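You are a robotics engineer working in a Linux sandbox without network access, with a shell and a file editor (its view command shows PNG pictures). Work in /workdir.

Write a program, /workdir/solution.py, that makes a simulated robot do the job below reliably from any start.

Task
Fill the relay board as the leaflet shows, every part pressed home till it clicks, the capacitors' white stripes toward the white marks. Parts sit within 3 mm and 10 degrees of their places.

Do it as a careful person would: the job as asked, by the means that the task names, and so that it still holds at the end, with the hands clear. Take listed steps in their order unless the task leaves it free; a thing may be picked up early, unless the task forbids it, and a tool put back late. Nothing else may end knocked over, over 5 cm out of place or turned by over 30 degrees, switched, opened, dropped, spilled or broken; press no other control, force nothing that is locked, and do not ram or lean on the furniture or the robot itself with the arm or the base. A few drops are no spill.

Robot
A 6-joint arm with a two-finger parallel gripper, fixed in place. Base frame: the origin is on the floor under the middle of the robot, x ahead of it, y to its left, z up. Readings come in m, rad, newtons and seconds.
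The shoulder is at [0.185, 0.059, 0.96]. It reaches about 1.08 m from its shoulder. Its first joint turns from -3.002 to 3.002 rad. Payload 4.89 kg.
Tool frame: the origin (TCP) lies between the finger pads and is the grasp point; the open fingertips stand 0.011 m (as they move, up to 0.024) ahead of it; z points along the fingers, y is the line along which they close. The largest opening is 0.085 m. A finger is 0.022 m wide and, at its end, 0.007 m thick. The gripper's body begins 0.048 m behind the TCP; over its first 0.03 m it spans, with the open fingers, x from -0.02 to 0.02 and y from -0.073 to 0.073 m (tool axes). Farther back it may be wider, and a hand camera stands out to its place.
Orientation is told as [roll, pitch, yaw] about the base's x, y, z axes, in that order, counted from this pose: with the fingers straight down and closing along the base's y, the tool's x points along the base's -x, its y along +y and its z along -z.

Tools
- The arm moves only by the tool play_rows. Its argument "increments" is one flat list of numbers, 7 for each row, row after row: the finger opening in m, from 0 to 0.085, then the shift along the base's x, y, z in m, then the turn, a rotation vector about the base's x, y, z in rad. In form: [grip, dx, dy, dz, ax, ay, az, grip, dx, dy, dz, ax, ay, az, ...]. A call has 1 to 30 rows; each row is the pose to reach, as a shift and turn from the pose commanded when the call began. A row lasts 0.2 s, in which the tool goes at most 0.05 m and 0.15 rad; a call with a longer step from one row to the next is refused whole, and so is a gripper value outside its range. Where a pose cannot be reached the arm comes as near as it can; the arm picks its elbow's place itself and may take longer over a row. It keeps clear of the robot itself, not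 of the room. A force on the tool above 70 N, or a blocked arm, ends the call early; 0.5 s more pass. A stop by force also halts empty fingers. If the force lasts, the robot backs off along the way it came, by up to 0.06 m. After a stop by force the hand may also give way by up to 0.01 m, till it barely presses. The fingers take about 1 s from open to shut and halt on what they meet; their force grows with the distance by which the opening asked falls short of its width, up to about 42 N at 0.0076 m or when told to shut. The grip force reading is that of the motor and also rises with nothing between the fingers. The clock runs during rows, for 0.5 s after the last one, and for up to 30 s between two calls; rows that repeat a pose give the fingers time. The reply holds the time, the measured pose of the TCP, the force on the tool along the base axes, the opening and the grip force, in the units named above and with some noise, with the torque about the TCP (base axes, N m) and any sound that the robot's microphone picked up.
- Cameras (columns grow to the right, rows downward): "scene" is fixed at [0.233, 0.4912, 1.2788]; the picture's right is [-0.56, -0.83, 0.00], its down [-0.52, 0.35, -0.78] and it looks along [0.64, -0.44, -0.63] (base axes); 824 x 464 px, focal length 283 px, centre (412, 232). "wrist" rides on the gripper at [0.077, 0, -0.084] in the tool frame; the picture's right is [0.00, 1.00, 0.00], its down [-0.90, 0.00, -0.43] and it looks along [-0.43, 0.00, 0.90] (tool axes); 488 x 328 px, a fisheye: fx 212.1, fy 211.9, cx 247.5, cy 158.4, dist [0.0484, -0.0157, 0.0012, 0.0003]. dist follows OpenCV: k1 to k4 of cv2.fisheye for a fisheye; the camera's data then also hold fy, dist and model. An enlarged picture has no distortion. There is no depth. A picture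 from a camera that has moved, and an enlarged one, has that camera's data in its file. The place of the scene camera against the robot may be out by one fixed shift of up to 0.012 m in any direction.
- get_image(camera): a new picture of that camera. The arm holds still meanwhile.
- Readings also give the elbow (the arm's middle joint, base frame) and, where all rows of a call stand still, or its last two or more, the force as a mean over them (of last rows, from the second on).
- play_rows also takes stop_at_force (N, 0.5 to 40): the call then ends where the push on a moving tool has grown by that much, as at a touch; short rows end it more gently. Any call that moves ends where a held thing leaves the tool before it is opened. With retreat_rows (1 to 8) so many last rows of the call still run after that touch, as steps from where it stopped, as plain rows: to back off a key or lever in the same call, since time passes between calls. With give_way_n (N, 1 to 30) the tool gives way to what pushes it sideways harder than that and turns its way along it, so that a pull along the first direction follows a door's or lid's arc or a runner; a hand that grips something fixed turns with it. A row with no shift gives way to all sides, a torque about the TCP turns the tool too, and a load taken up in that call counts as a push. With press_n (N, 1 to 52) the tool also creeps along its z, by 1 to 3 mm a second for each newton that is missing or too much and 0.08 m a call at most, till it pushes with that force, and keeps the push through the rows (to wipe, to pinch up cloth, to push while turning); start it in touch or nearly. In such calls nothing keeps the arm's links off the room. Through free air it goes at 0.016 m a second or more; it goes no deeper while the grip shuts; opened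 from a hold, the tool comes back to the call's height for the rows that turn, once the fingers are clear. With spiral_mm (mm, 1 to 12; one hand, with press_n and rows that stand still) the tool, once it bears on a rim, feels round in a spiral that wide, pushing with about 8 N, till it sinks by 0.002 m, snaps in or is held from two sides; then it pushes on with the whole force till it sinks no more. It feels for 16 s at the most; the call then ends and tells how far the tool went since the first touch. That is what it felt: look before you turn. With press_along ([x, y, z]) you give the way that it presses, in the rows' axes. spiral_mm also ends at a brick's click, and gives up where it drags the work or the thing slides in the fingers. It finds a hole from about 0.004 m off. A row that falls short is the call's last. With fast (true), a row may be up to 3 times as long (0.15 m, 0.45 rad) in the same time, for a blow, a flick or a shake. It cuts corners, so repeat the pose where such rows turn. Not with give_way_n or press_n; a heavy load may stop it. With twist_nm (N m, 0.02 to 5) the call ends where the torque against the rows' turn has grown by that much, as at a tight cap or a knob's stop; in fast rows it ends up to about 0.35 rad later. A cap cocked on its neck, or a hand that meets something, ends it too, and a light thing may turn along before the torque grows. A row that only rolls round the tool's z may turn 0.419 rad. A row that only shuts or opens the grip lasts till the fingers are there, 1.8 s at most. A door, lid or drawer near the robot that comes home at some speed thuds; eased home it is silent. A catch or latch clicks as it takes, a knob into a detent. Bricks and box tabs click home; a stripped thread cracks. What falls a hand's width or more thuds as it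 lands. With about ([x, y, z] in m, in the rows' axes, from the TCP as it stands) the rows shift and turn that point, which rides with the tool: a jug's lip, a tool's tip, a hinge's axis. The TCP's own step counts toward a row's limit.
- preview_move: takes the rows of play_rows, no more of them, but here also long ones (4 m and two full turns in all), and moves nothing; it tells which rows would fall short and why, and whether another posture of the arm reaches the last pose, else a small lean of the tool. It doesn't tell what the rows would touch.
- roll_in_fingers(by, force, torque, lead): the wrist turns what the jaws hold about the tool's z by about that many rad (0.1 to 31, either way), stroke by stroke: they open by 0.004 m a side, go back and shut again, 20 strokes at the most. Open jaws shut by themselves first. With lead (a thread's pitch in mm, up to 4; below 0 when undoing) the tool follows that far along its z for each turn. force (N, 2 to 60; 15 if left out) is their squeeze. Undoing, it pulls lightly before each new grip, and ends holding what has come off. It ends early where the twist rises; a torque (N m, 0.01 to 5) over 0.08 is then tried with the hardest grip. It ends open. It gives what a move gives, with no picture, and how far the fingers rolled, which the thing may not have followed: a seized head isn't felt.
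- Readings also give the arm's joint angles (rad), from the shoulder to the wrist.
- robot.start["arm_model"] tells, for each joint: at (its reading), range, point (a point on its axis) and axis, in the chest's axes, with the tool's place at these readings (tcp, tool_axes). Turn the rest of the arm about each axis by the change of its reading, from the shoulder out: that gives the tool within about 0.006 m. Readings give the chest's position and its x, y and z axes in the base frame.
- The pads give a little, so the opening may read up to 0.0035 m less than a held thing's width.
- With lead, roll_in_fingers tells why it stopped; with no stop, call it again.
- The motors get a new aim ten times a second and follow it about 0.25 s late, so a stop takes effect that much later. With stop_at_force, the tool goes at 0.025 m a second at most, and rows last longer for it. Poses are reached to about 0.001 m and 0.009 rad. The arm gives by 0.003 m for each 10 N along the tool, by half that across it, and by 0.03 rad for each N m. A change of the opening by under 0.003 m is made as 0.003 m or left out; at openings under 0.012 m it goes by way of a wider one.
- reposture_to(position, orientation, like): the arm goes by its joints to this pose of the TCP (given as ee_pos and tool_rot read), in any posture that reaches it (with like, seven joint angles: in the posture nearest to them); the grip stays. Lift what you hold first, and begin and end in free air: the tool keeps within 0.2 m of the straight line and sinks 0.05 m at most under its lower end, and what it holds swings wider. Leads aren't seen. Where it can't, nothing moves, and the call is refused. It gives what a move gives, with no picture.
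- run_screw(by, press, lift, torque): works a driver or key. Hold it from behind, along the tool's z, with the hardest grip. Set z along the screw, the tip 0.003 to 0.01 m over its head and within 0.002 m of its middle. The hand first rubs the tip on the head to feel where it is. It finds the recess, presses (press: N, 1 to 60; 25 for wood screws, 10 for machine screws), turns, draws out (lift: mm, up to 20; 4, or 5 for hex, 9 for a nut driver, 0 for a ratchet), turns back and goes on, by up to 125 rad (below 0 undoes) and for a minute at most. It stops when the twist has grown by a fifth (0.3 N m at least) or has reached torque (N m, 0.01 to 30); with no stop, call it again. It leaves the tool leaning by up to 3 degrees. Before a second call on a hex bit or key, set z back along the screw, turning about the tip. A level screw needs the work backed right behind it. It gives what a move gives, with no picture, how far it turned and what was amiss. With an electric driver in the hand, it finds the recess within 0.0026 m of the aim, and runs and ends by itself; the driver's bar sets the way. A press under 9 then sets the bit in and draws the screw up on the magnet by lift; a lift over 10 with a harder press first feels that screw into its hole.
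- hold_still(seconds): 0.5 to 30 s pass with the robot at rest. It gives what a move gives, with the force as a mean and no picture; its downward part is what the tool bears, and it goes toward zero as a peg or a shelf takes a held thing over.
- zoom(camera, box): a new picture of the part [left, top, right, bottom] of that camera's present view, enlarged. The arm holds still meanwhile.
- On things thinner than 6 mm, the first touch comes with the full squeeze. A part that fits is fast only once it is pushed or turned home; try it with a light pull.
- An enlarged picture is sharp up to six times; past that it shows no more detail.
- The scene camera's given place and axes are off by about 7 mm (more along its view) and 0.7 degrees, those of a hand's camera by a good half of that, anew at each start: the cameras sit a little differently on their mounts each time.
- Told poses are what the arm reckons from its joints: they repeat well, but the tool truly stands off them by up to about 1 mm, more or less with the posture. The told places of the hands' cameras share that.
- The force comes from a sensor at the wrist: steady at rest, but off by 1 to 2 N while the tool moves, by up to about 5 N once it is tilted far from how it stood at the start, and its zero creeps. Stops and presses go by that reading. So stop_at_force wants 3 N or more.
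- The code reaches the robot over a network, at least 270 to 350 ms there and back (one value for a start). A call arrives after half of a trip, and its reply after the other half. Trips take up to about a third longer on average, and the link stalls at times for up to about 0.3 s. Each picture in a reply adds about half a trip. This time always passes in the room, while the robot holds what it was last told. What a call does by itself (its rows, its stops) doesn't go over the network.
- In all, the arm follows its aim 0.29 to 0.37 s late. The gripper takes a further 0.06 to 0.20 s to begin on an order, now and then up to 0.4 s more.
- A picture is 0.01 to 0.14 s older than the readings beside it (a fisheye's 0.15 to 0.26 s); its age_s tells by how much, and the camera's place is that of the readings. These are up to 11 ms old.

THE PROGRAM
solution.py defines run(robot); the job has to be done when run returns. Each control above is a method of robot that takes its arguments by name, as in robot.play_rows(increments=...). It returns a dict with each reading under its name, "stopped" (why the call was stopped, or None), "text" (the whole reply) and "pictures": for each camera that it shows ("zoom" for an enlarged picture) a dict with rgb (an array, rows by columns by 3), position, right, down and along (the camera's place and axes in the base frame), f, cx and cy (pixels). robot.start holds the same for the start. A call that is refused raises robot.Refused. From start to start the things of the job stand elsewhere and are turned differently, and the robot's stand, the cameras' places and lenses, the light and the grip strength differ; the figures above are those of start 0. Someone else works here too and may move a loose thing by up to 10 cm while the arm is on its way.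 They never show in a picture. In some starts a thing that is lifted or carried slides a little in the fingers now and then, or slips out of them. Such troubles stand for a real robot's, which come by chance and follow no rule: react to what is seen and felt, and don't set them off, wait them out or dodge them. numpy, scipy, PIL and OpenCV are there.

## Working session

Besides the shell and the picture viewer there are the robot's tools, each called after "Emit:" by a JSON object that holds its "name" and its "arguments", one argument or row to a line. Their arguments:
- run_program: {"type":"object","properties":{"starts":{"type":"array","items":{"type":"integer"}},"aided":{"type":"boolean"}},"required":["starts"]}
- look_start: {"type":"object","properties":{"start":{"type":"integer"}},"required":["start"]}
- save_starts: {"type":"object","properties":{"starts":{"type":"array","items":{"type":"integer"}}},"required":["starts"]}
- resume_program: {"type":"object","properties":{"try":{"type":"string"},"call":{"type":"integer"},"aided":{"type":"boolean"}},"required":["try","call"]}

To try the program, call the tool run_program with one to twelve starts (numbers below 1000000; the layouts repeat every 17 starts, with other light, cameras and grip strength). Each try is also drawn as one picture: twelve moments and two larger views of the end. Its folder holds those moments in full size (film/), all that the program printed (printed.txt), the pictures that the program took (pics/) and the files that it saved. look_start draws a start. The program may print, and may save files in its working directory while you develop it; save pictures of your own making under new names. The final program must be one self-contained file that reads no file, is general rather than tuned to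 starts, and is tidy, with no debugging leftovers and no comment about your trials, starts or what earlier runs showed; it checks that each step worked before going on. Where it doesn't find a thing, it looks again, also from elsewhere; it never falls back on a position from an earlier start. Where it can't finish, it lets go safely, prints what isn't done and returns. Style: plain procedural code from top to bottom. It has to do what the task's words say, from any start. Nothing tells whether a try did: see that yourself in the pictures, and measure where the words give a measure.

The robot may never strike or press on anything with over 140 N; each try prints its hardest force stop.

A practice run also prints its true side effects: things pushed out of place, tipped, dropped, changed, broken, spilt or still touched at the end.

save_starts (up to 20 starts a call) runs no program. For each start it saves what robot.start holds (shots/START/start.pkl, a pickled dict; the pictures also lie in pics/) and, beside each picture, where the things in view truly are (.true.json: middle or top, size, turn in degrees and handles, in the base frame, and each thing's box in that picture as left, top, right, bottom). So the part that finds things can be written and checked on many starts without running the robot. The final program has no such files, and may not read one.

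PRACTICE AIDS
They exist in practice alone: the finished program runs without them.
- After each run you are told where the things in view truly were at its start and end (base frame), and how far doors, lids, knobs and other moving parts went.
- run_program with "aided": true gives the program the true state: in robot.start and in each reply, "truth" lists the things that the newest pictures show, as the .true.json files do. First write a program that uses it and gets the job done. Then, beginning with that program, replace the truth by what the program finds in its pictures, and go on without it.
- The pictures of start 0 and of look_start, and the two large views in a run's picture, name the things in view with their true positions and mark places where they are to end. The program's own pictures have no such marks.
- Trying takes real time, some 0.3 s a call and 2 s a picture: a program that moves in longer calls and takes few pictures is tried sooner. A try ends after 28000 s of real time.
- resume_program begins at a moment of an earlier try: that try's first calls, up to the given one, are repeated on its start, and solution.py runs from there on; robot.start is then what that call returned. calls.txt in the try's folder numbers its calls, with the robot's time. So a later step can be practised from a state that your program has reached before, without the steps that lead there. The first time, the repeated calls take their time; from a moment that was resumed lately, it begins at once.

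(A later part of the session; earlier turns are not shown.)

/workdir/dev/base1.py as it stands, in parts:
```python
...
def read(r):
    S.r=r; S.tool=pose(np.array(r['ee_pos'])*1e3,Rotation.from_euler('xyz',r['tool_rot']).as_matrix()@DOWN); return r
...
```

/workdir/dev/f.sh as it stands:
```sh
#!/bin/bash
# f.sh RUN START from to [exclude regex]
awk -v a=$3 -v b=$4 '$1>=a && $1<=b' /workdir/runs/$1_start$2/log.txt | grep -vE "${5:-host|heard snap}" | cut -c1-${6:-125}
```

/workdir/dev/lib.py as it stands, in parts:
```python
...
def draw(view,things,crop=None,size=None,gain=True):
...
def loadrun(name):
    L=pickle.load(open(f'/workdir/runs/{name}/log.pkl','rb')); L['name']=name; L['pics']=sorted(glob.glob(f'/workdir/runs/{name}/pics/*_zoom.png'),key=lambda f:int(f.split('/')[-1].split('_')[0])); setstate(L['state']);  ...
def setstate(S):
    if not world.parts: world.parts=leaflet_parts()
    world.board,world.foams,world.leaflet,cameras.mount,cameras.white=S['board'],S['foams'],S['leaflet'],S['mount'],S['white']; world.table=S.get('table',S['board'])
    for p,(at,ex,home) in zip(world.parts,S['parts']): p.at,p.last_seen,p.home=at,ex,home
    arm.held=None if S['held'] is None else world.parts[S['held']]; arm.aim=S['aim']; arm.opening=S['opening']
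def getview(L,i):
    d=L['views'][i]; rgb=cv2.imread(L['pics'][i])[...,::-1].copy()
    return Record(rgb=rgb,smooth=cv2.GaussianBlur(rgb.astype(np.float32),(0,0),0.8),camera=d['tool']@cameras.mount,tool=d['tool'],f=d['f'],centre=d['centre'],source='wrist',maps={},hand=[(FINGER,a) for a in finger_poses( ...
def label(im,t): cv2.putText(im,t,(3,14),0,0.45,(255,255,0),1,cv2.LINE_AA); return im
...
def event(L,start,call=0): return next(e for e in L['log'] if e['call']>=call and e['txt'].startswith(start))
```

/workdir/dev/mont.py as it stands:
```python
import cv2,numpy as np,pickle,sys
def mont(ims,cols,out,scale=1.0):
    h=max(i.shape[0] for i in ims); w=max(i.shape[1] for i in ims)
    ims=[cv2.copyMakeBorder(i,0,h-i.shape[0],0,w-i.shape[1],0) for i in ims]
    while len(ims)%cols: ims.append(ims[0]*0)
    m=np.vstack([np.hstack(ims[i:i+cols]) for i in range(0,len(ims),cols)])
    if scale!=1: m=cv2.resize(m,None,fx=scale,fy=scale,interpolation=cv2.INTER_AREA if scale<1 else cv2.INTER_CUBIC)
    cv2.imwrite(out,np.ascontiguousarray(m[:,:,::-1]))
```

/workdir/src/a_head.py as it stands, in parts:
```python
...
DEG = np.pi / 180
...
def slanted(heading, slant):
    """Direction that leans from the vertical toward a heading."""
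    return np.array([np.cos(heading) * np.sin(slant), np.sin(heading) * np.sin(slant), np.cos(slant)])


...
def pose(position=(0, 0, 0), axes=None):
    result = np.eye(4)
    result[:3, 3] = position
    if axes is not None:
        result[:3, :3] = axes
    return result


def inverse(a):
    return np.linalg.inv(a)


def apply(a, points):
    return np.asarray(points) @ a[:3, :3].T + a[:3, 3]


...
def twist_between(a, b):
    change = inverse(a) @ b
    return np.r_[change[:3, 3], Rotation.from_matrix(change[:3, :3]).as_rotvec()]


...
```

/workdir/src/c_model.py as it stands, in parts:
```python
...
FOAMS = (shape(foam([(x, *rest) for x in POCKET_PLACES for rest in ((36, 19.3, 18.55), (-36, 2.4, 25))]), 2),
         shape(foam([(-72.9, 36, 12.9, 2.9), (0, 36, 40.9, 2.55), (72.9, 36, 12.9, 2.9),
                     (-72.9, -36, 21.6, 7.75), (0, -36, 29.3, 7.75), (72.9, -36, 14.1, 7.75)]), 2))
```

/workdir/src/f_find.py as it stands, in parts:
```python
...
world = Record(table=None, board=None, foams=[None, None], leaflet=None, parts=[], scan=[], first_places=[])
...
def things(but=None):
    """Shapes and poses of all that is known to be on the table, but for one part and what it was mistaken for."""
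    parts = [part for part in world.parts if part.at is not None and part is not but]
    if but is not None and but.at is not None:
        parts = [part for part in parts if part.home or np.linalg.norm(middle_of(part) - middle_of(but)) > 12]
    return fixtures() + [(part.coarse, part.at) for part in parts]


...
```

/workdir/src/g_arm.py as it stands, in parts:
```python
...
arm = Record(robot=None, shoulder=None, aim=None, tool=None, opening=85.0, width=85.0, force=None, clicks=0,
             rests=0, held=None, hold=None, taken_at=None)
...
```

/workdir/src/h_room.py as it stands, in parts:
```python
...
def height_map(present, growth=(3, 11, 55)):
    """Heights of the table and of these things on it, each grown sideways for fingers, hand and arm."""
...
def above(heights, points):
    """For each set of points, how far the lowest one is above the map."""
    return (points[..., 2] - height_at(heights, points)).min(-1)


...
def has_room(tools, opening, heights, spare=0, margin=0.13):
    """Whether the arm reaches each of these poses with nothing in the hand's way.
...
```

View /workdir/v/a.png

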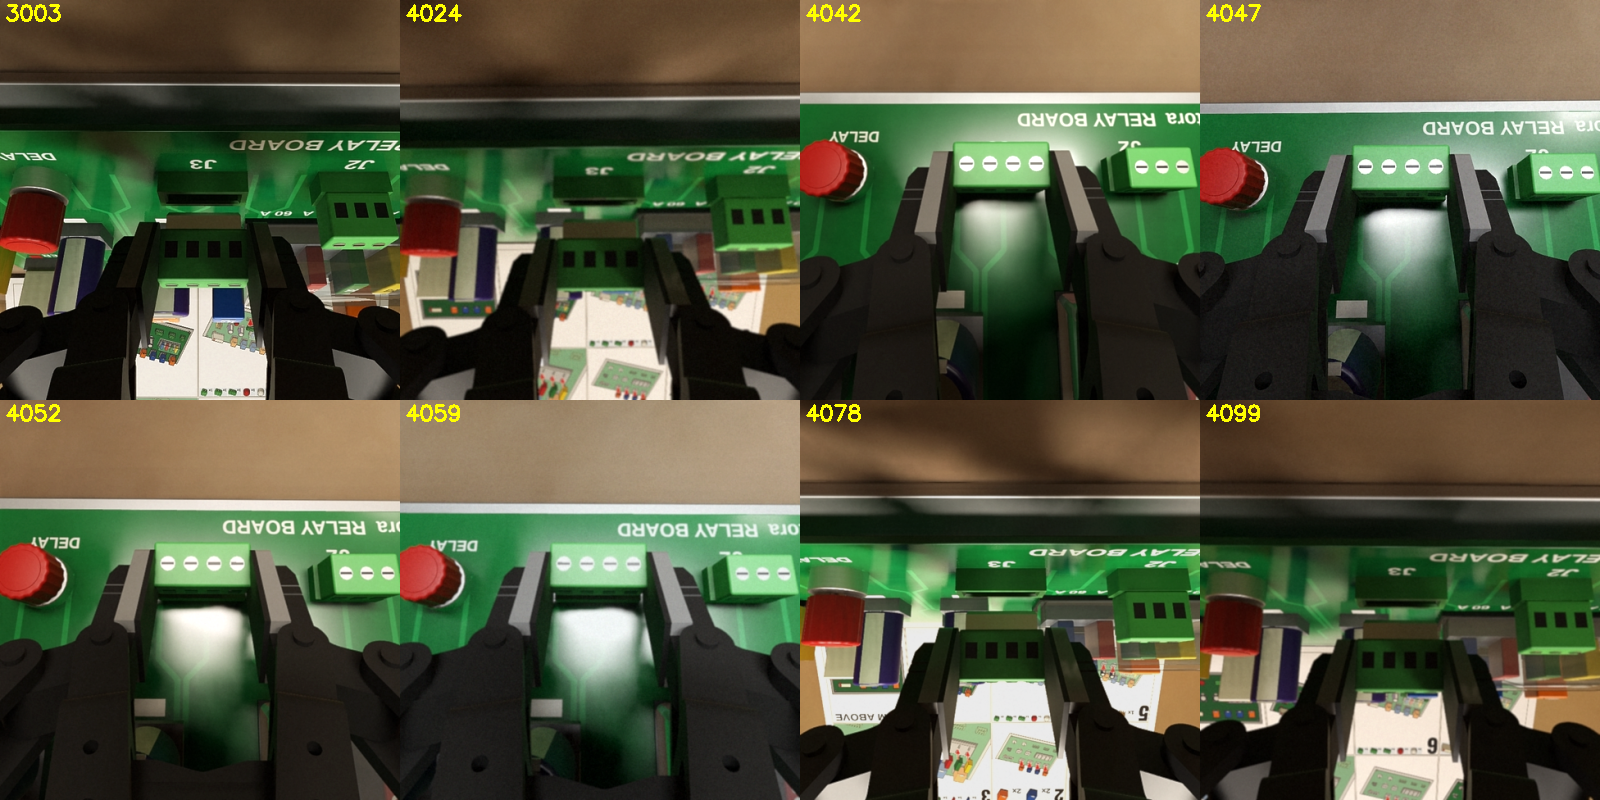

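```bash
cd /workdir; dev/f.sh 032 4099 335 560 | cut -c1-170 | head -120; grep -n DBG src/k_handle.py | cut -c1-220
```

```text
335 examine timer 2 1.24 0.10 0.67
335 LEG timer table 105.00 False 62.00
339 before grip 0.74 [0.26 -0.47 0.14 0.04 -0.03 0.13]
341 gripped 50.00 50.10 [-1.10 0.10 1.30] [-0.40 0.11 -0.10 -0.08 -0.01 -0.03]
344 laid 0.55 [-1.10 1.00 1.80]
351 examine timer 2 1.04 0.15 0.67
351 LEG timer pocket 55.00 False 62.00
354 before grip 0.85 [-0.10 0.57 -0.41 -0.23 0.11 0.03]
356 gripped 50.00 50.10 [-2.30 -1.40 1.60] [0.05 -0.10 -0.22 0.24 -0.35 -0.02]
359 hold [0.55 0.61] [0.09 0.10 -0.05 0.24 0.01 -0.02]
361 pushed [-0.12 -0.33 7.90] [-2.30 -2.10 2.60] 0
362 lifted False [-3.10 -2.00 0.50]
364 hold [0.55 0.62] [0.01 -0.34 -1.54 0.91 0.01 -0.03]
366 pushed [0.65 -0.59 6.67] [-3.00 -1.70 2.40] 0
367 lifted False [-2.50 -2.20 0.60]
369 hold [0.65] [0.05 -0.01 -0.02 0.01 0.01 -0.01]
371 pushed [0.05 1.33 6.87] [-2.00 -2.50 2.20] 0
372 lifted False [-3.00 -1.70 1.00]
374 hold [0.64] [0.01 -0.00 -0.03 0.03 -0.00 -0.01]
376 pushed [-0.38 -1.39 6.55] [-3.00 -1.70 2.30] 0
377 lifted False [-2.60 -2.10 0.50]
377 TROUBLE timer it didn't go in 
380 laid 0.10 [-2.00 -1.20 1.90]
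388 examine timer 2 0.78 0.14 0.68
391 examine timer 3 0.80 0.12 0.68
393 examine timer 4 0.90 0.12 0.68
393 LEG timer table 90.00 False 62.00
395 before grip 0.86 [0.24 0.07 0.19 -0.04 -0.10 0.10]
397 gripped 50.00 50.10 [-1.20 0.20 0.60] [-0.13 0.04 0.16 0.01 -0.15 0.11]
399 laid -0.02 [-2.10 0.10 1.70]
406 examine timer 2 0.93 0.15 0.67
406 LEG timer pocket 55.00 False 62.00
409 before grip 0.84 [0.40 0.56 -0.56 -0.25 0.20 -0.09]
411 gripped 50.00 50.10 [-2.60 -1.40 1.00] [-0.10 -0.00 0.13 -0.04 0.08 0.19]
414 hold [0.55 0.62] [0.06 0.09 -0.01 0.42 0.04 0.05]
416 pushed [0.10 -0.08 7.91] [-4.20 -2.00 1.50] 0
417 lifted False [-2.70 -2.00 0.00]
419 hold [0.57 0.65] [0.07 -0.28 -1.33 0.89 0.02 0.05]
421 pushed [-0.40 -0.55 6.56] [-2.90 -1.10 1.40] 0
422 lifted False [-3.50 -1.60 -0.20]
424 hold [0.65] [0.00 0.01 -0.03 0.05 0.00 0.03]
426 pushed [0.37 0.54 6.27] [-3.10 -3.00 2.20] 0
427 lifted False [-3.10 -2.10 0.10]
429 hold [0.64] [-0.00 -0.01 -0.02 0.01 -0.00 0.02]
431 pushed [0.07 -1.41 6.63] [-2.90 -2.20 1.80] 0
432 lifted False [-3.70 -1.90 0.10]
432 TROUBLE timer it didn't go in 
435 laid -0.20 [-2.00 -1.80 0.40]
443 examine timer 2 0.80 0.13 0.68
446 examine timer 3 0.80 0.09 0.67
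448 examine timer 4 0.89 0.10 0.68
448 LEG timer table 90.00 False 62.00
450 before grip 0.86 [0.31 0.00 0.17 0.05 0.07 0.07]
452 gripped 50.00 50.10 [-1.70 0.10 0.70] [-0.15 0.23 0.07 -0.18 0.05 0.17]
454 laid 0.28 [-1.40 -0.20 0.90]
461 examine timer 2 1.00 0.15 0.67
461 LEG timer pocket 55.00 False 62.00
464 before grip 0.86 [0.04 0.41 -0.41 -0.46 0.05 -0.03]
466 gripped 50.00 50.10 [-1.90 -1.30 1.00] [-0.83 0.34 -0.04 -0.00 -0.13 -0.22]
469 hold [0.53 0.63] [0.03 0.19 -0.07 0.35 0.00 -0.00]
471 pushed [0.18 -0.35 8.60] [-2.30 -2.10 2.20] 0
472 lifted False [-3.60 -2.70 0.10]
474 hold [0.54 0.63] [0.08 -0.37 -1.65 1.03 0.00 -0.02]
476 pushed [0.04 -0.15 7.02] [-2.40 -1.90 1.50] 0
477 lifted False [-3.30 -2.10 0.20]
479 hold [0.64] [0.01 -0.02 -0.04 0.02 -0.01 -0.02]
481 pushed [-0.07 1.23 6.88] [-2.90 -2.70 1.90] 0
482 lifted False [-2.60 -2.20 0.10]
484 hold [0.64] [0.02 -0.01 -0.04 0.02 -0.01 -0.01]
486 pushed [0.21 -1.62 6.73] [-3.60 -2.30 1.30] 0
487 lifted False [-2.20 -1.60 0.00]
487 TROUBLE timer it didn't go in 
490 laid 0.10 [-1.40 -1.80 1.10]
493 LOOK AGAIN
517 examine timer 2 0.90 0.04 0.66
520 examine timer 3 0.90 0.14 0.65
522 examine timer 4 0.96 0.12 0.66
522 LEG timer table 90.00 False 62.00
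524 before grip 0.86 [0.26 0.09 0.06 0.00 0.07 0.05]
526 gripped 50.00 50.10 [-1.70 0.00 0.00] [0.34 -0.15 -0.03 -0.05 0.23 0.09]
528 laid 0.38 [-1.30 0.00 0.40]
535 examine timer 2 1.03 0.15 0.68
535 LEG timer pocket 55.00 False 62.00
538 before grip 0.85 [0.10 0.56 -0.40 -0.05 0.22 0.04]
540 gripped 50.00 50.10 [-2.10 -2.40 0.90] [-0.53 0.00 0.43 -0.07 0.23 0.12]
543 hold [0.55 0.64] [-0.00 0.18 -0.09 0.09 0.02 0.02]
545 pushed [0.16 -0.61 0.42] [-2.60 -2.30 6.10] 0
547 LEG timer socket 0.00 False 62.00
549 before grip 0.78 [-0.05 -0.13 -0.29 -0.05 -0.18 0.18]
551 gripped 50.00 50.10 [-1.10 -0.40 0.40] [0.01 0.46 -0.29 -0.13 -0.08 0.26]
554 hold [0.59 0.60] [0.05 0.15 0.10 -0.16 -0.02 0.02]
556 tried [-0.05 0.08 5.15] [-3.10 1.70 9.10] False 0
557 pushed [-0.15 0.19 -1.05] [-3.30 0.50 13.40] False 1
558 relaxed [-1.80 0.10 4.70]
30:        note("before grip", share, twist_between(part.at, seen) * [1, 1, 1, 57, 57, 57], at=seen)  #DBG
50:        note("touched", touched, arm.tool[2, 3] - target[2, 3], arm.force)  #DBG
58:    note("gripped", width, arm.width, arm.force, twist_between(target, arm.tool) * [1, 1, 1, 57, 57, 57])  #DBG
65:        note("way out", out)  #DBG
74:    note("laid", arm.tool[2, 3] - tool[2, 3], arm.force)  #DBG
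82:    note("push touch", touched, arm.tool[2, 3] - target[2, 3], arm.force)  #DBG
85:        note("shoved", touched, (arm.tool - target)[:3, 3], arm.force)  #DBG
116:    before = arm.tool @ arm.hold  #DBG
121:    trail = [support]  #DBG
125:            trail += [better]  #DBG
130:    note("hold", np.array(trail), twist_between(before, at) * [1, 1, 1, 57, 57, 57], at=at)  #DBG
144:        note("host", support, twist_between(at, seen) * [1, 1, 1, 1000, 1000, 1000], at=seen)  #DBG
186:        note("tried", apply(inverse(goal), (arm.tool @ arm.hold)[:3, 3]), arm.force, stopped, arm.clicks - clicks)  #DBG
190:                note("pushed", apply(inverse(goal), (arm.tool @ arm.hold)[:3, 3]), arm.force, stopped, arm.clicks - clicks)  #DBG
195:            note("seated", apply(inverse(goal), (arm.tool @ arm.hold)[:3, 3]), arm.force)  #DBG
216:            note("pushed", apply(inverse(goal), (arm.tool @ arm.hold)[:3, 3]), arm.force, 0)  #DBG
221:            note("relaxed", arm.force)  #DBG
227:        note("lifted", stuck, arm.force)  #DBG
```

```bash
cd /workdir; export OMP_NUM_THREADS=1 OPENBLAS_NUM_THREADS=1; cat dev/ins2.py; python3 dev/ins2.py 022 023 024 025 032 | cut -c1-200; grep -h " host " runs/032_start4099/log.txt | awk '$1>355 && $1<546' | cut -c1-100
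```

```text
import sys,glob,re,collections
import numpy as np
R=collections.defaultdict(list); fails=[]
for run in sys.argv[1:]:
  for f in sorted(glob.glob(f'/workdir/runs/{run}_start*/log.txt')):
    L=open(f).read().split('\n'); name=None
    for i,l in enumerate(L):
        w=l.split()
        if len(w)>2 and w[1]=='LEG': name=w[-5] if w[-5]!='relay' else 'relay'; leg=' '.join(w[-3:-1]); n=0
        if len(w)>2 and w[1]=='hold': hold=l
        if len(w)>2 and w[1]=='tried':
            v=[float(x) for x in re.findall(r'-?\d+\.\d+',l)]; nxt=' '.join(L[i-1:i+4]); ok='snap' in nxt; n+=1
            R[name].append((v[2],v[5],'True' in l,ok,n))
            if not ok: fails.append(f"{f.split('/')[3]} {w[0]} {name} {leg} n{n} gap {v[2]} {'stop' if 'True' in l else ''} {hold.split('hold')[1][:60]}")
for k,v in R.items():
    a=np.array(v,float); ok=a[:,3]>0
    print(k,len(a),'first-try ok',int((ok&(a[:,4]==1)).sum()),'of',int((a[:,4]==1).sum()),'gap ok pct',np.percentile(a[ok,0],[0,10,50,90,100]).round(1),'stopped&ok',int((ok&(a[:,2]>0)).sum()))
print('\n'.join(fails))
relay 178 first-try ok 155 of 161 gap ok pct [4.4 4.8 5.2 5.9 6.5] stopped&ok 2
fuse 177 first-try ok 155 of 161 gap ok pct [5.7 6.2 6.6 7.  8.2] stopped&ok 0
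cover 39 first-try ok 39 of 39 gap ok pct [23.8 24.  24.5 24.8 25. ] stopped&ok 0
sink 49 first-try ok 39 of 49 gap ok pct [10.8 11.2 11.7 11.9 12.2] stopped&ok 0
capacitor 78 first-try ok 78 of 78 gap ok pct [2.4 3.  3.4 5.6 6.7] stopped&ok 14
timer 39 first-try ok 39 of 39 gap ok pct [4.4 4.8 5.2 5.8 6.2] stopped&ok 0
knob 78 first-try ok 78 of 78 gap ok pct [6.4 6.7 7.  7.3 7.6] stopped&ok 0
plug 123 first-try ok 115 of 118 gap ok pct [3.  4.1 4.5 4.9 6. ] stopped&ok 0
022_start2002 173 fuse 50.00 True n1 gap 5.13   [0.14 0.33 0.34] [1.69 0.00 2.97 0.00 -0.10 -0.00]
022_start2002 181 fuse 50.00 True n2 gap 5.06   [0.24 0.34 0.35] [-2.62 0.08 0.46 0.00 -0.07 0.00]
022_start2002 188 fuse 50.00 True n3 gap 4.84   [0.26 0.32 0.33] [-0.85 0.10 -0.44 0.00 -0.12 0.00]
022_start2002 195 fuse 50.00 True n4 gap 4.64   [0.36 0.36 0.36] [-0.01 0.07 0.01 -0.00 -0.01 0.00]
022_start2006 46 relay 50.00 False n1 gap 8.84 stop  [0.37 0.68] [-5.98 -0.08 0.24 0.01 7.88 -0.02]
022_start2006 51 relay 50.00 False n2 gap 8.79 stop  [0.71] [-0.10 -0.04 0.01 0.01 0.14 -0.01]
022_start2006 56 relay 50.00 False n3 gap 8.35 stop  [0.72] [-0.03 -0.01 0.01 0.00 0.06 -0.01]
022_start2006 61 relay 50.00 False n4 gap 8.54 stop  [0.72] [-0.01 -0.01 0.01 0.00 0.02 -0.01]
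022_start2006 392 sink 50.00 False n1 gap 11.59   [0.62 0.64] [-0.01 -0.08 -0.03 0.03 0.04 -0.04]
022_start2007 268 sink 55.00 False n1 gap 11.44   [0.38 0.63] [-2.27 -0.00 -1.34 0.01 0.38 0.01]
023_start2009 292 sink 50.00 False n1 gap 11.69   [0.60 0.60] [0.32 -0.13 -0.08 0.04 0.07 -0.06]
023_start2010 61 relay 50.00 False n1 gap 6.75   [0.67] [0.05 0.09 -0.05 -0.02 0.17 -0.00]
023_start2010 67 relay 50.00 False n2 gap 6.69   [0.66] [-0.01 -0.01 -0.03 -0.01 0.05 -0.01]
023_start2011 362 sink 50.00 False n1 gap 11.66   [0.62] [0.19 -0.14 -0.07 0.00 -0.00 -0.00]
024_start2022 259 sink 50.00 False n1 gap 11.22   [0.59 0.60] [0.12 -0.04 -0.04 -0.02 0.01 0.01]
024_start2022 480 plug 45.00 False n1 gap 8.55 stop  [0.44 0.59] [0.15 -1.33 -2.43 -0.83 0.00 -0.00]
024_start2023 316 sink 50.00 False n1 gap 11.5   [0.65] [0.01 -0.12 -0.04 0.01 -0.05 0.03]
024_start2026 294 sink 50.00 False n1 gap 11.66   [0.58 0.58] [0.07 0.00 -0.02 -0.00 -0.04 0.06]
024_start2028 740 sink 50.00 False n1 gap 11.47   [0.62] [0.15 0.01 -0.03 0.01 0.08 -0.03]
024_start2029 47 relay 50.00 False n1 gap 8.37 stop  [0.54 0.53] [-0.36 -0.30 0.06 0.06 0.09 0.00]
024_start2029 52 relay 50.00 False n2 gap 8.0 stop  [0.56 0.51] [-0.05 -0.09 -0.01 0.03 0.11 0.01]
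024_start2029 57 relay 50.00 False n3 gap 7.71   [0.56 0.53] [-0.01 -0.01 -0.01 0.01 0.03 0.01]
024_start2029 63 relay 50.00 False n4 gap 8.37 stop  [0.55 0.56] [-0.04 -0.00 -0.01 0.01 0.12 0.00]
024_start2029 133 relay 50.00 False n1 gap 8.81 stop  [0.53 0.65] [-4.37 -0.18 -0.16 0.02 7.52 0.02]
024_start2029 138 relay 50.00 False n2 gap 8.73 stop  [0.70] [-0.00 -0.02 -0.01 0.01 0.15 0.01]
024_start2029 143 relay 50.00 False n3 gap 8.28 stop  [0.71] [-0.02 0.00 -0.00 0.00 0.04 0.01]
024_start2029 148 relay 50.00 False n4 gap 8.09 stop  [0.71] [-0.01 -0.00 -0.00 0.00 0.02 0.01]
024_start2029 206 relay 50.00 False n1 gap 9.06 stop  [0.54 0.66] [-4.17 -0.09 0.20 0.01 7.43 0.01]
024_start2029 211 relay 50.00 False n2 gap 9.08 stop  [0.70] [-0.00 -0.01 -0.01 0.00 0.14 0.00]
024_start2029 216 relay 50.00 False n3 gap 8.76 stop  [0.71] [-0.01 -0.00 -0.00 0.00 0.04 0.01]
024_start2029 221 relay 50.00 False n4 gap 8.79 stop  [0.70] [-0.01 -0.01 -0.00 0.00 0.02 0.00]
025_start3001 308 sink 55.00 False n1 gap 11.54   [0.59 0.60] [-0.05 -0.09 0.04 0.04 -0.17 0.00]
025_start3004 466 plug 50.00 True n1 gap 6.1   [0.62] [-0.22 0.00 0.00 0.02 -0.02 0.01]
025_start3005 170 fuse 50.00 True n1 gap 5.39   [0.23 0.36 0.37] [-2.25 0.07 2.58 -0.01 -0.42 0.00]
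025_start3005 178 fuse 50.00 True n2 gap 5.06   [0.29 0.34 0.35] [-1.54 0.08 0.66 -0.01 -0.24 0.00]
025_start3005 186 fuse 50.00 True n3 gap 4.63   [0.32 0.45 0.45] [-1.29 0.08 0.19 -0.02 -0.21 0.00]
025_start3005 194 fuse 50.00 True n4 gap 4.69   [0.33 0.43 0.43] [-0.90 0.02 -0.50 -0.01 0.04 0.00]
032_start4024 132 fuse 50.00 True n1 gap 11.24 stop  [0.67] [0.05 0.15 -0.21 -0.00 0.06 0.00]
032_start4024 424 plug 55.00 True n1 gap 6.04   [0.53 0.56] [0.08 0.01 -0.02 -0.01 -0.01 0.00]
032_start4024 430 plug 55.00 True n2 gap 8.79 stop  [0.51 0.58] [0.06 -3.03 0.48 0.27 -0.01 0.00]
032_start4024 435 plug 55.00 True n3 gap 8.63 stop  [0.59 0.63] [-0.02 -0.90 -0.07 0.07 -0.01 0.00]
032_start4024 440 plug 55.00 True n4 gap 8.61 stop  [0.63] [-0.01 -0.00 -0.02 0.02 -0.01 0.00]
032_start4042 174 fuse 50.00 True n1 gap 4.81   [0.13 0.40 0.40] [-4.74 -0.14 1.94 0.01 0.02 -0.00]
032_start4042 182 fuse 50.00 True n2 gap 5.18   [0.30 0.39 0.39] [-2.53 0.09 0.53 0.01 -0.39 0.00]
032_start4042 189 fuse 50.00 True n3 gap 4.82   [0.40 0.42 0.42] [-0.00 0.02 -0.40 0.01 0.02 0.00]
032_start4042 197 fuse 50.00 True n4 gap 4.76   [0.39 0.40 0.41] [0.03 0.04 -0.16 0.01 0.02 0.00]
032_start4047 224 sink 50.00 False n1 gap 11.12   [0.67] [0.08 0.03 0.00 -0.03 -0.02 -0.02]
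032_start4059 175 fuse 50.00 True n1 gap 5.18   [0.14 0.32 0.32] [-2.80 -0.04 -2.85 -0.01 -0.06 -0.00]
032_start4059 183 fuse 50.00 True n2 gap 4.49   [0.21 0.40 0.40] [-1.10 0.02 -1.17 0.00 -1.92 -0.00]
032_start4059 191 fuse 50.00 True n3 gap 5.3   [0.28 0.39 0.39] [3.38 0.00 -1.03 0.01 0.65 0.00]
032_start4059 199 fuse 50.00 True n4 gap 4.85   [0.36 0.38 0.38] [0.74 -0.04 -0.00 0.01 -0.18 0.00]
032_start4059 258 fuse 50.00 False n1 gap 12.14 stop  [0.51 0.63] [0.74 -0.02 -0.03 -0.00 -1.89 -0.00]
032_start4059 263 fuse 50.00 False n2 gap 12.39 stop  [0.46 0.60] [-2.43 0.07 0.74 0.01 -3.04 0.00]
032_start4059 268 fuse 50.00 False n3 gap 11.43 stop  [0.42 0.57] [2.30 -0.07 -1.12 0.00 2.54 -0.01]
032_start4059 273 fuse 50.00 False n4 gap 12.78 stop  [0.42 0.65] [-3.26 0.05 1.55 -0.00 1.77 -0.00]
032_start4078 143 relay 50.00 False n1 gap 6.88   [0.30 0.60] [-1.66 0.00 0.37 0.01 -0.50 0.03]
032_start4078 149 relay 50.00 False n2 gap 7.29 stop  [0.58 0.57] [-0.03 0.01 0.01 -0.00 0.04 0.02]
032_start4078 154 relay 50.00 False n3 gap 6.73 stop  [0.60 0.60] [0.02 0.01 -0.00 0.00 -0.02 0.02]
032_start4078 159 relay 50.00 False n4 gap 7.34 stop  [0.59 0.59] [0.01 -0.01 0.00 0.00 -0.03 0.02]
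360 host 0.62 [0.00 -1.53 -0.80 -0.03 -0.11 3.40]
365 host 0.62 [-0.19 -0.20 -0.20 -0.03 -0.04 1.11]
370 host 0.62 [-0.04 0.04 -0.02 -0.02 -0.06 2.63]
375 host 0.63 [0.10 -0.02 -0.09 -0.02 0.05 -1.93]
415 host 0.62 [0.03 0.15 -0.03 -0.02 -0.02 0.90]
420 host 0.62 [-0.10 -0.16 -0.10 -0.02 0.00 0.36]
425 host 0.63 [-0.19 0.12 0.16 -0.02 0.03 -0.51]
430 host 0.62 [-0.17 -0.12 -0.02 -0.03 0.04 -1.12]
470 host 0.61 [-0.39 0.07 -0.09 -0.04 0.00 -0.61]
475 host 0.62 [-0.15 -0.10 0.03 -0.02 -0.06 2.31]
480 host 0.61 [0.05 -0.04 0.02 -0.01 0.04 -1.29]
485 host 0.62 [-0.23 -0.04 -0.03 -0.02 0.01 -0.62]
544 host 0.67 [-0.03 -1.05 -0.84 -0.07 0.00 -0.37]
```

```bash
cd /workdir; export OMP_NUM_THREADS=1 OPENBLAS_NUM_THREADS=1; dev/f.sh 032 4042 150 250 | cut -c1-130 | grep -v -e relaxed -e lifted | head -60; cat dev/t66.py; cat dev/vh.py
```

```text
150 before grip 0.82 [0.39 -0.19 -0.09 0.04 0.39 -0.02]
152 gripped 27.90 28.00 [0.50 1.10 0.80] [-0.29 0.39 -0.44 -0.21 0.02 -0.08]
155 hold [0.61 0.66] [0.20 0.02 -0.00 0.01 -0.30 0.01]
157 tried [0.15 -0.44 4.68] [-4.40 2.00 12.40] False 0
158 pushed [0.12 -0.37 -0.01] [-8.70 4.20 22.10] False 1
165 examine yellow fuse 2 1.39 0.53 0.81
165 LEG yellow fuse socket 50.00 True 41.00
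167 before grip 0.89 [-0.03 -0.24 -0.31 0.04 0.04 -0.02]
169 gripped 29.00 29.10 [1.40 -0.40 0.20] [-0.44 -0.05 0.41 0.12 -0.08 -0.15]
172 hold [0.13 0.40 0.40] [-4.74 -0.14 1.94 0.01 0.02 -0.00]
174 tried [-0.21 0.19 4.81] [-2.70 1.40 0.50] False 0
175 pushed [-0.26 0.18 -1.65] [-6.20 4.30 17.70] False 0
176 pushed [-0.29 0.19 -1.63] [-11.60 5.60 38.10] False 0
180 hold [0.30 0.39 0.39] [-2.53 0.09 0.53 0.01 -0.39 0.00]
182 tried [-0.29 0.09 5.18] [-1.80 1.80 0.50] False 0
183 pushed [0.02 0.29 -0.80] [-5.90 3.40 21.30] False 0
187 hold [0.40 0.42 0.42] [-0.00 0.02 -0.40 0.01 0.02 0.00]
189 tried [0.37 0.19 4.82] [-2.10 0.50 -0.40] False 0
190 pushed [0.37 0.30 -1.37] [-8.70 0.50 18.40] False 0
191 pushed [0.37 0.29 -1.24] [-13.30 1.40 38.60] False 0
195 hold [0.39 0.40 0.41] [0.03 0.04 -0.16 0.01 0.02 0.00]
197 tried [-0.26 -0.40 4.76] [-2.70 1.90 0.60] False 0
198 pushed [-0.24 -0.34 -1.35] [-6.80 1.90 17.80] False 0
199 pushed [-0.23 -0.38 -1.32] [-10.90 3.40 38.30] False 0
201 TROUBLE yellow fuse it didn't go in 
204 laid 8.20 [1.50 -1.00 0.70]
211 examine yellow fuse 2 1.29 0.60 0.76
211 LEG yellow fuse table 90.00 False 41.00
214 before grip 0.86 [0.01 0.11 -0.03 0.37 0.04 -0.02]
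216 gripped 29.00 29.10 [-0.10 0.50 1.70] [0.39 0.49 0.32 0.01 0.02 -0.06]
216 way out [5.66 5.66 0.00]
220 laid 0.99 [-0.90 1.60 0.90]
226 examine yellow fuse 2 1.43 0.68 0.76
226 LEG yellow fuse socket 50.00 False 41.00
228 before grip 0.83 [0.55 -0.16 -0.32 0.00 0.61 0.03]
230 gripped 29.00 29.10 [0.20 2.50 1.00] [-0.12 0.39 0.12 0.09 0.31 -0.12]
233 hold [0.76] [0.04 0.08 0.01 -0.01 -0.14 -0.01]
235 tried [-0.07 -0.34 6.16] [1.10 0.30 4.70] False 0
236 pushed [0.35 -0.81 -0.68] [-3.30 -1.00 19.20] False 1
243 examine green fuse 2 1.29 0.62 0.73
243 LEG green fuse socket 50.00 False 41.00
247 before grip 0.81 [0.30 0.07 -0.28 -0.08 0.66 0.06]
249 gripped 29.00 29.10 [0.30 -1.20 0.80] [0.02 -0.34 -0.16 -0.02 -0.13 0.06]
from lib import *
L=loadrun(sys.argv[1]); ims=[]
for c in map(int,sys.argv[2:]):
    i=min(range(len(L['views'])),key=lambda i:abs(L['views'][i]['call']-c)); v=getview(L,i)
    ev=[e for e in L['log'] if e['call']>=L['views'][i]['call'] and e.get('at') is not None]
    ims.append(label(cv2.resize(draw(v,[]),(390,390),interpolation=cv2.INTER_AREA),str(L['views'][i]['call'])))
while len(ims)%4: ims.append(ims[0]*0)
cv2.imwrite('v/a.png',np.vstack([np.hstack(ims[i:i+4]) for i in range(0,len(ims),4)])[...,::-1])
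# vh.py run:call ...  -> in-hand fits
from lib import *
ims=[]
for a in sys.argv[1:]:
    name,calls=a.split(':'); L=loadrun(name)
    for c in map(int,calls.split(',')):
        e=next(e for e in L['log'] if e['call']==c and e['txt'].startswith('hold')); setstate(e['state']); v=getview(L,e['nviews']-1); p=arm.held
        ims.append(label(draw(v,[(p.form,e['at'])],(apply(e['at'],p.middle),p.form.radius+3),330),f'{c} {p.name}'))
mont(ims,4,'/workdir/v/a.png')
```

```bash
cd /workdir; export OMP_NUM_THREADS=1 OPENBLAS_NUM_THREADS=1; python3 dev/vh.py 032_start4042:172,180,195 025_start3005:168 032_start4099:359,364,543 032_start4024:428; python3 - <<'E'
exec(open('dev/lib.py').read())
L=loadrun('032_start4042'); e=event(L,'before grip',167); setstate(e['state']); print(inverse(world.board)@e['at']); print([inverse(world.board)@f for f in world.foams][0][:3,3])
e=event(L,'hold',172); print(e['hold'])
E
```

```text
[[  -0.16    0.19   -0.97 -150.27]
 [   0.      0.98    0.2   -55.54]
 [   0.99    0.03   -0.15   10.75]
 [   0.      0.      0.      1.  ]]
[-289.89   10.79   -0.11]
[[ 0.64  0.   -0.77  8.48]
 [ 0.   -1.   -0.    0.  ]
 [-0.77  0.   -0.64 32.42]
 [ 0.    0.    0.    1.  ]]
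```

View /workdir/v/a.png

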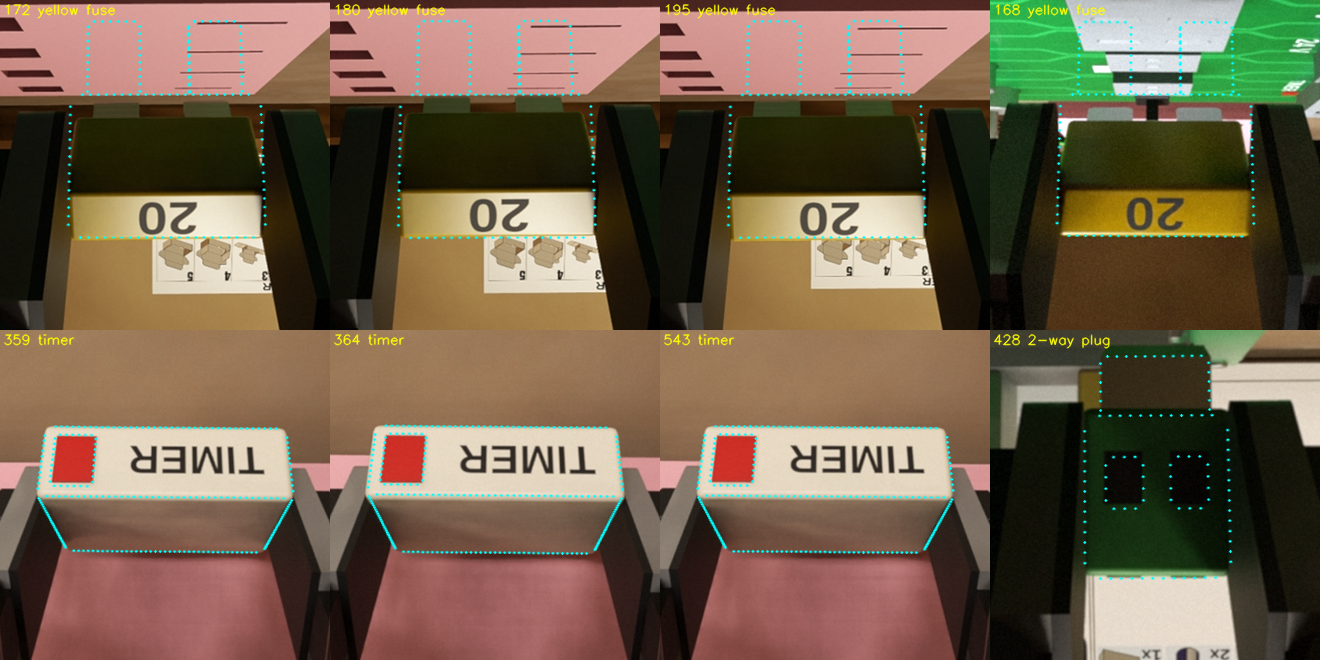

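```bash
cd /workdir; export OMP_NUM_THREADS=1 OPENBLAS_NUM_THREADS=1; cat > dev/t74.py <<'E'
exec(open('dev/lib.py').read())
import re
def note(*a,**k): pass
arm.shoulder=np.array([60,0,960.])
for name,c in (('032_start4042',167),('025_start3005',160)):
    L=loadrun(name); e=event(L,'before grip',c); setstate(e['state']); p=world.parts[4]; p.at=e['at']; h=event(L,'hold',c); hold=h['hold']
    arm.aim=p.at@inverse(hold); arm.width=29; heights=height_map(things(but=p))
    print('tool',(inverse(world.board)@arm.aim).round(2)[:3])
    for far in (0,4,8,12):
        sh=np.array([far*slanted(a*DEG,np.pi/2) for a in range(0,360,45)])
        print(far,above(heights[0],apply(p.at,p.skin)+sh[:,None]).round(1),has_room(pose(1.5*Z+arm.aim[:3,3],arm.aim[:3,:3])+[pose(s)-pose() for s in sh],arm.width,heights,margin=0).astype(int))
S=[]
for f in sorted(glob.glob('runs/02[2-5]_start*/log.txt')+glob.glob('runs/032_start*/log.txt')):
    T=open(f).read().split('\n')
    for i,l in enumerate(T):
        w=l.split()
        if len(w)>2 and w[1]=='LEG': leg=l; n=0
        if len(w)>2 and w[1]=='hold':
            n+=1; tr=[float(x) for x in re.findall(r'\d+\.\d+',l.split(']')[0])]; nx=[]
            for m in T[i+1:i+12]:
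                if ' hold ' in m or ' LEG ' in m: break
                nx.append(m)
            ok=not any('lifted' in m or 'TROUBLE' in m for m in nx)
            if max(tr)<0.5: S.append((max(tr),ok,f.split('/')[1][-4:],w[0],' '.join(leg.split()[2:-1]),n))
for s in sorted(S): print(*s,end=' | ') if s[-1]==1 or s[1] else None
E
python3 dev/t74.py
```

```text
tool [[   0.64   -0.19    0.74 -179.77]
 [  -0.15   -0.98   -0.13  -50.15]
 [   0.75   -0.03   -0.66   25.7 ]]
0 [-6. -6. -6. -6. -6. -6. -6. -6.] [1 1 1 1 1 1 1 1]
4 [ -6.   -5.4  -5.4  -5.4  -6.  -10.3 -10.5 -10.3] [1 1 1 1 1 1 1 1]
8 [ -6.   -5.1  -4.8  -5.1  -6.  -10.7 -11.2 -10.7] [1 1 0 1 1 1 0 1]
12 [ -6.   -4.7   2.7  -4.7  -6.  -13.6 -14.  -11.3] [1 0 0 0 1 0 0 0]
tool [[   0.64   -0.19    0.75 -179.97]
 [  -0.15   -0.98   -0.13  -50.25]
 [   0.76   -0.03   -0.65   26.89]]
0 [-5.8 -5.8 -5.8 -5.8 -5.8 -5.8 -5.8 -5.8] [1 1 1 1 1 1 1 1]
4 [ -5.8  -5.3  -5.1  -5.3  -5.8 -10.1 -10.4 -10.1] [1 1 1 1 1 1 1 1]
8 [ -5.8  -5.   -4.5  -5.   -5.8 -10.6 -11.1 -10.6] [1 1 1 1 1 1 1 1]
12 [ -5.8  -4.5   2.9  -4.5  -5.8 -13.3 -13.7 -11.1] [1 0 0 1 1 1 0 1]
0.32 False 4059 173 yellow fuse socket 50.00 True 1 | 0.34 False 2002 171 yellow fuse socket 50.00 True 1 | 0.37 False 3005 168 yellow fuse socket 50.00 True 1 | 0.4 False 4042 172 yellow fuse socket 50.00 True 1 | 0.46 False 2029 498 timer pocket 55.00 False 1 | 0.46 True 2002 474 white knob socket 0.00 False 1 | 0.47 True 2008 394 red knob socket 45.00 False 1 | 0.47 True 2008 432 2-way plug socket 40.00 False 1 | 0.49 True 2013 336 red knob socket 45.00 False 1 | 0.49 True 2025 406 white knob socket 15.00 False 1 | 
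```

```bash
cd /workdir; export OMP_NUM_THREADS=1 OPENBLAS_NUM_THREADS=1; cat > dev/t75.py <<'E'
exec(open('dev/lib.py').read())
import re
def note(*a,**k): pass
L=loadrun('032_start4099'); ref=event(L,'host',544)['at']; ims=[]
print('survey',twist_between(ref,event(L,'survey')['state']['foams'][1])*[1,1,1,1e3,1e3,1e3])
for e in L['log']:
    if e['txt'].startswith('host') and 355<e['call']<546:
        print(e['call'],twist_between(ref,e['at'])*[1,1,1,1e3,1e3,1e3],'pocket',apply(inverse(ref)@e['at'],[0,36,18])-[0,36,18])
        if e['call'] in (360,485,544):
            setstate(e['state']); v=getview(L,e['nviews']-1); ims.append(label(cv2.resize(draw(v,[(FOAMS[1],e['at'])]),(520,520),interpolation=cv2.INTER_AREA),str(e['call'])))
cv2.imwrite('v/a.png',np.hstack(ims)[...,::-1])
R={}
for f in sorted(glob.glob('runs/02[1-5]_start*/log.txt')+glob.glob('runs/032_start*/log.txt')):
    T=open(f).read().split('\n'); cur=None
    for l in T:
        w=l.split()
        if len(w)>2 and w[1]=='LEG': cur=None
        if len(w)>2 and w[1]=='LEG' and 'pocket' in w: cur=[]; R.setdefault(w[-5],[]).append(cur)
        if cur is not None and len(w)>2 and w[1]=='pushed': cur.append(float(re.findall(r'-?\d+\.\d+',l)[2]))
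for k,v in R.items(): print(k,[len(c) if c and c[-1]<4 else 'X' for c in v])
E
python3 dev/t75.py
```

```text
survey [-5.26  2.    0.87  3.44  2.69 -3.27]
360 [-5.27  0.47  0.07  3.41  2.57  0.12] pocket [-5.23  0.41  0.19]
365 [-5.46  0.27 -0.13  3.37  2.53  1.23] pocket [-5.46  0.21 -0.01]
370 [-5.5   0.31 -0.15  3.36  2.46  3.86] pocket [-5.6   0.25 -0.03]
375 [-5.41  0.29 -0.24  3.33  2.52  1.93] pocket [-5.43  0.23 -0.12]
415 [-5.37  0.44 -0.27  3.31  2.5   2.83] pocket [-5.43  0.38 -0.15]
420 [-5.47  0.28 -0.37  3.29  2.5   3.19] pocket [-5.54  0.22 -0.25]
425 [-5.66  0.4  -0.21  3.27  2.53  2.68] pocket [-5.71  0.34 -0.09]
430 [-5.83  0.27 -0.23  3.24  2.57  1.56] pocket [-5.84  0.22 -0.11]
470 [-6.22  0.35 -0.32  3.2   2.57  0.95] pocket [-6.21  0.29 -0.2 ]
475 [-6.37  0.24 -0.29  3.18  2.51  3.26] pocket [-6.45  0.19 -0.17]
480 [-6.32  0.2  -0.27  3.17  2.55  1.97] pocket [-6.35  0.15 -0.15]
485 [-6.56  0.16 -0.3   3.15  2.56  1.35] pocket [-6.56  0.1  -0.19]
544 [ 0.  0.  0. -0.  0.  0.] pocket [-0.  0.  0.]
timer [2, 1, 1, 1, 1, 1, 1, 1, 1, 1, 1, 1, 1, 'X', 1, 1, 1, 1, 1, 1, 1, 1, 1, 1, 1, 1, 1, 1, 1, 'X', 1, 1, 1, 1, 1, 1, 'X', 1, 1, 1, 1, 1, 1, 1, 'X', 1, 'X', 'X', 'X', 1]
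plug [1, 1, 1, 1, 1, 1, 1, 1]
fuse [1]
```

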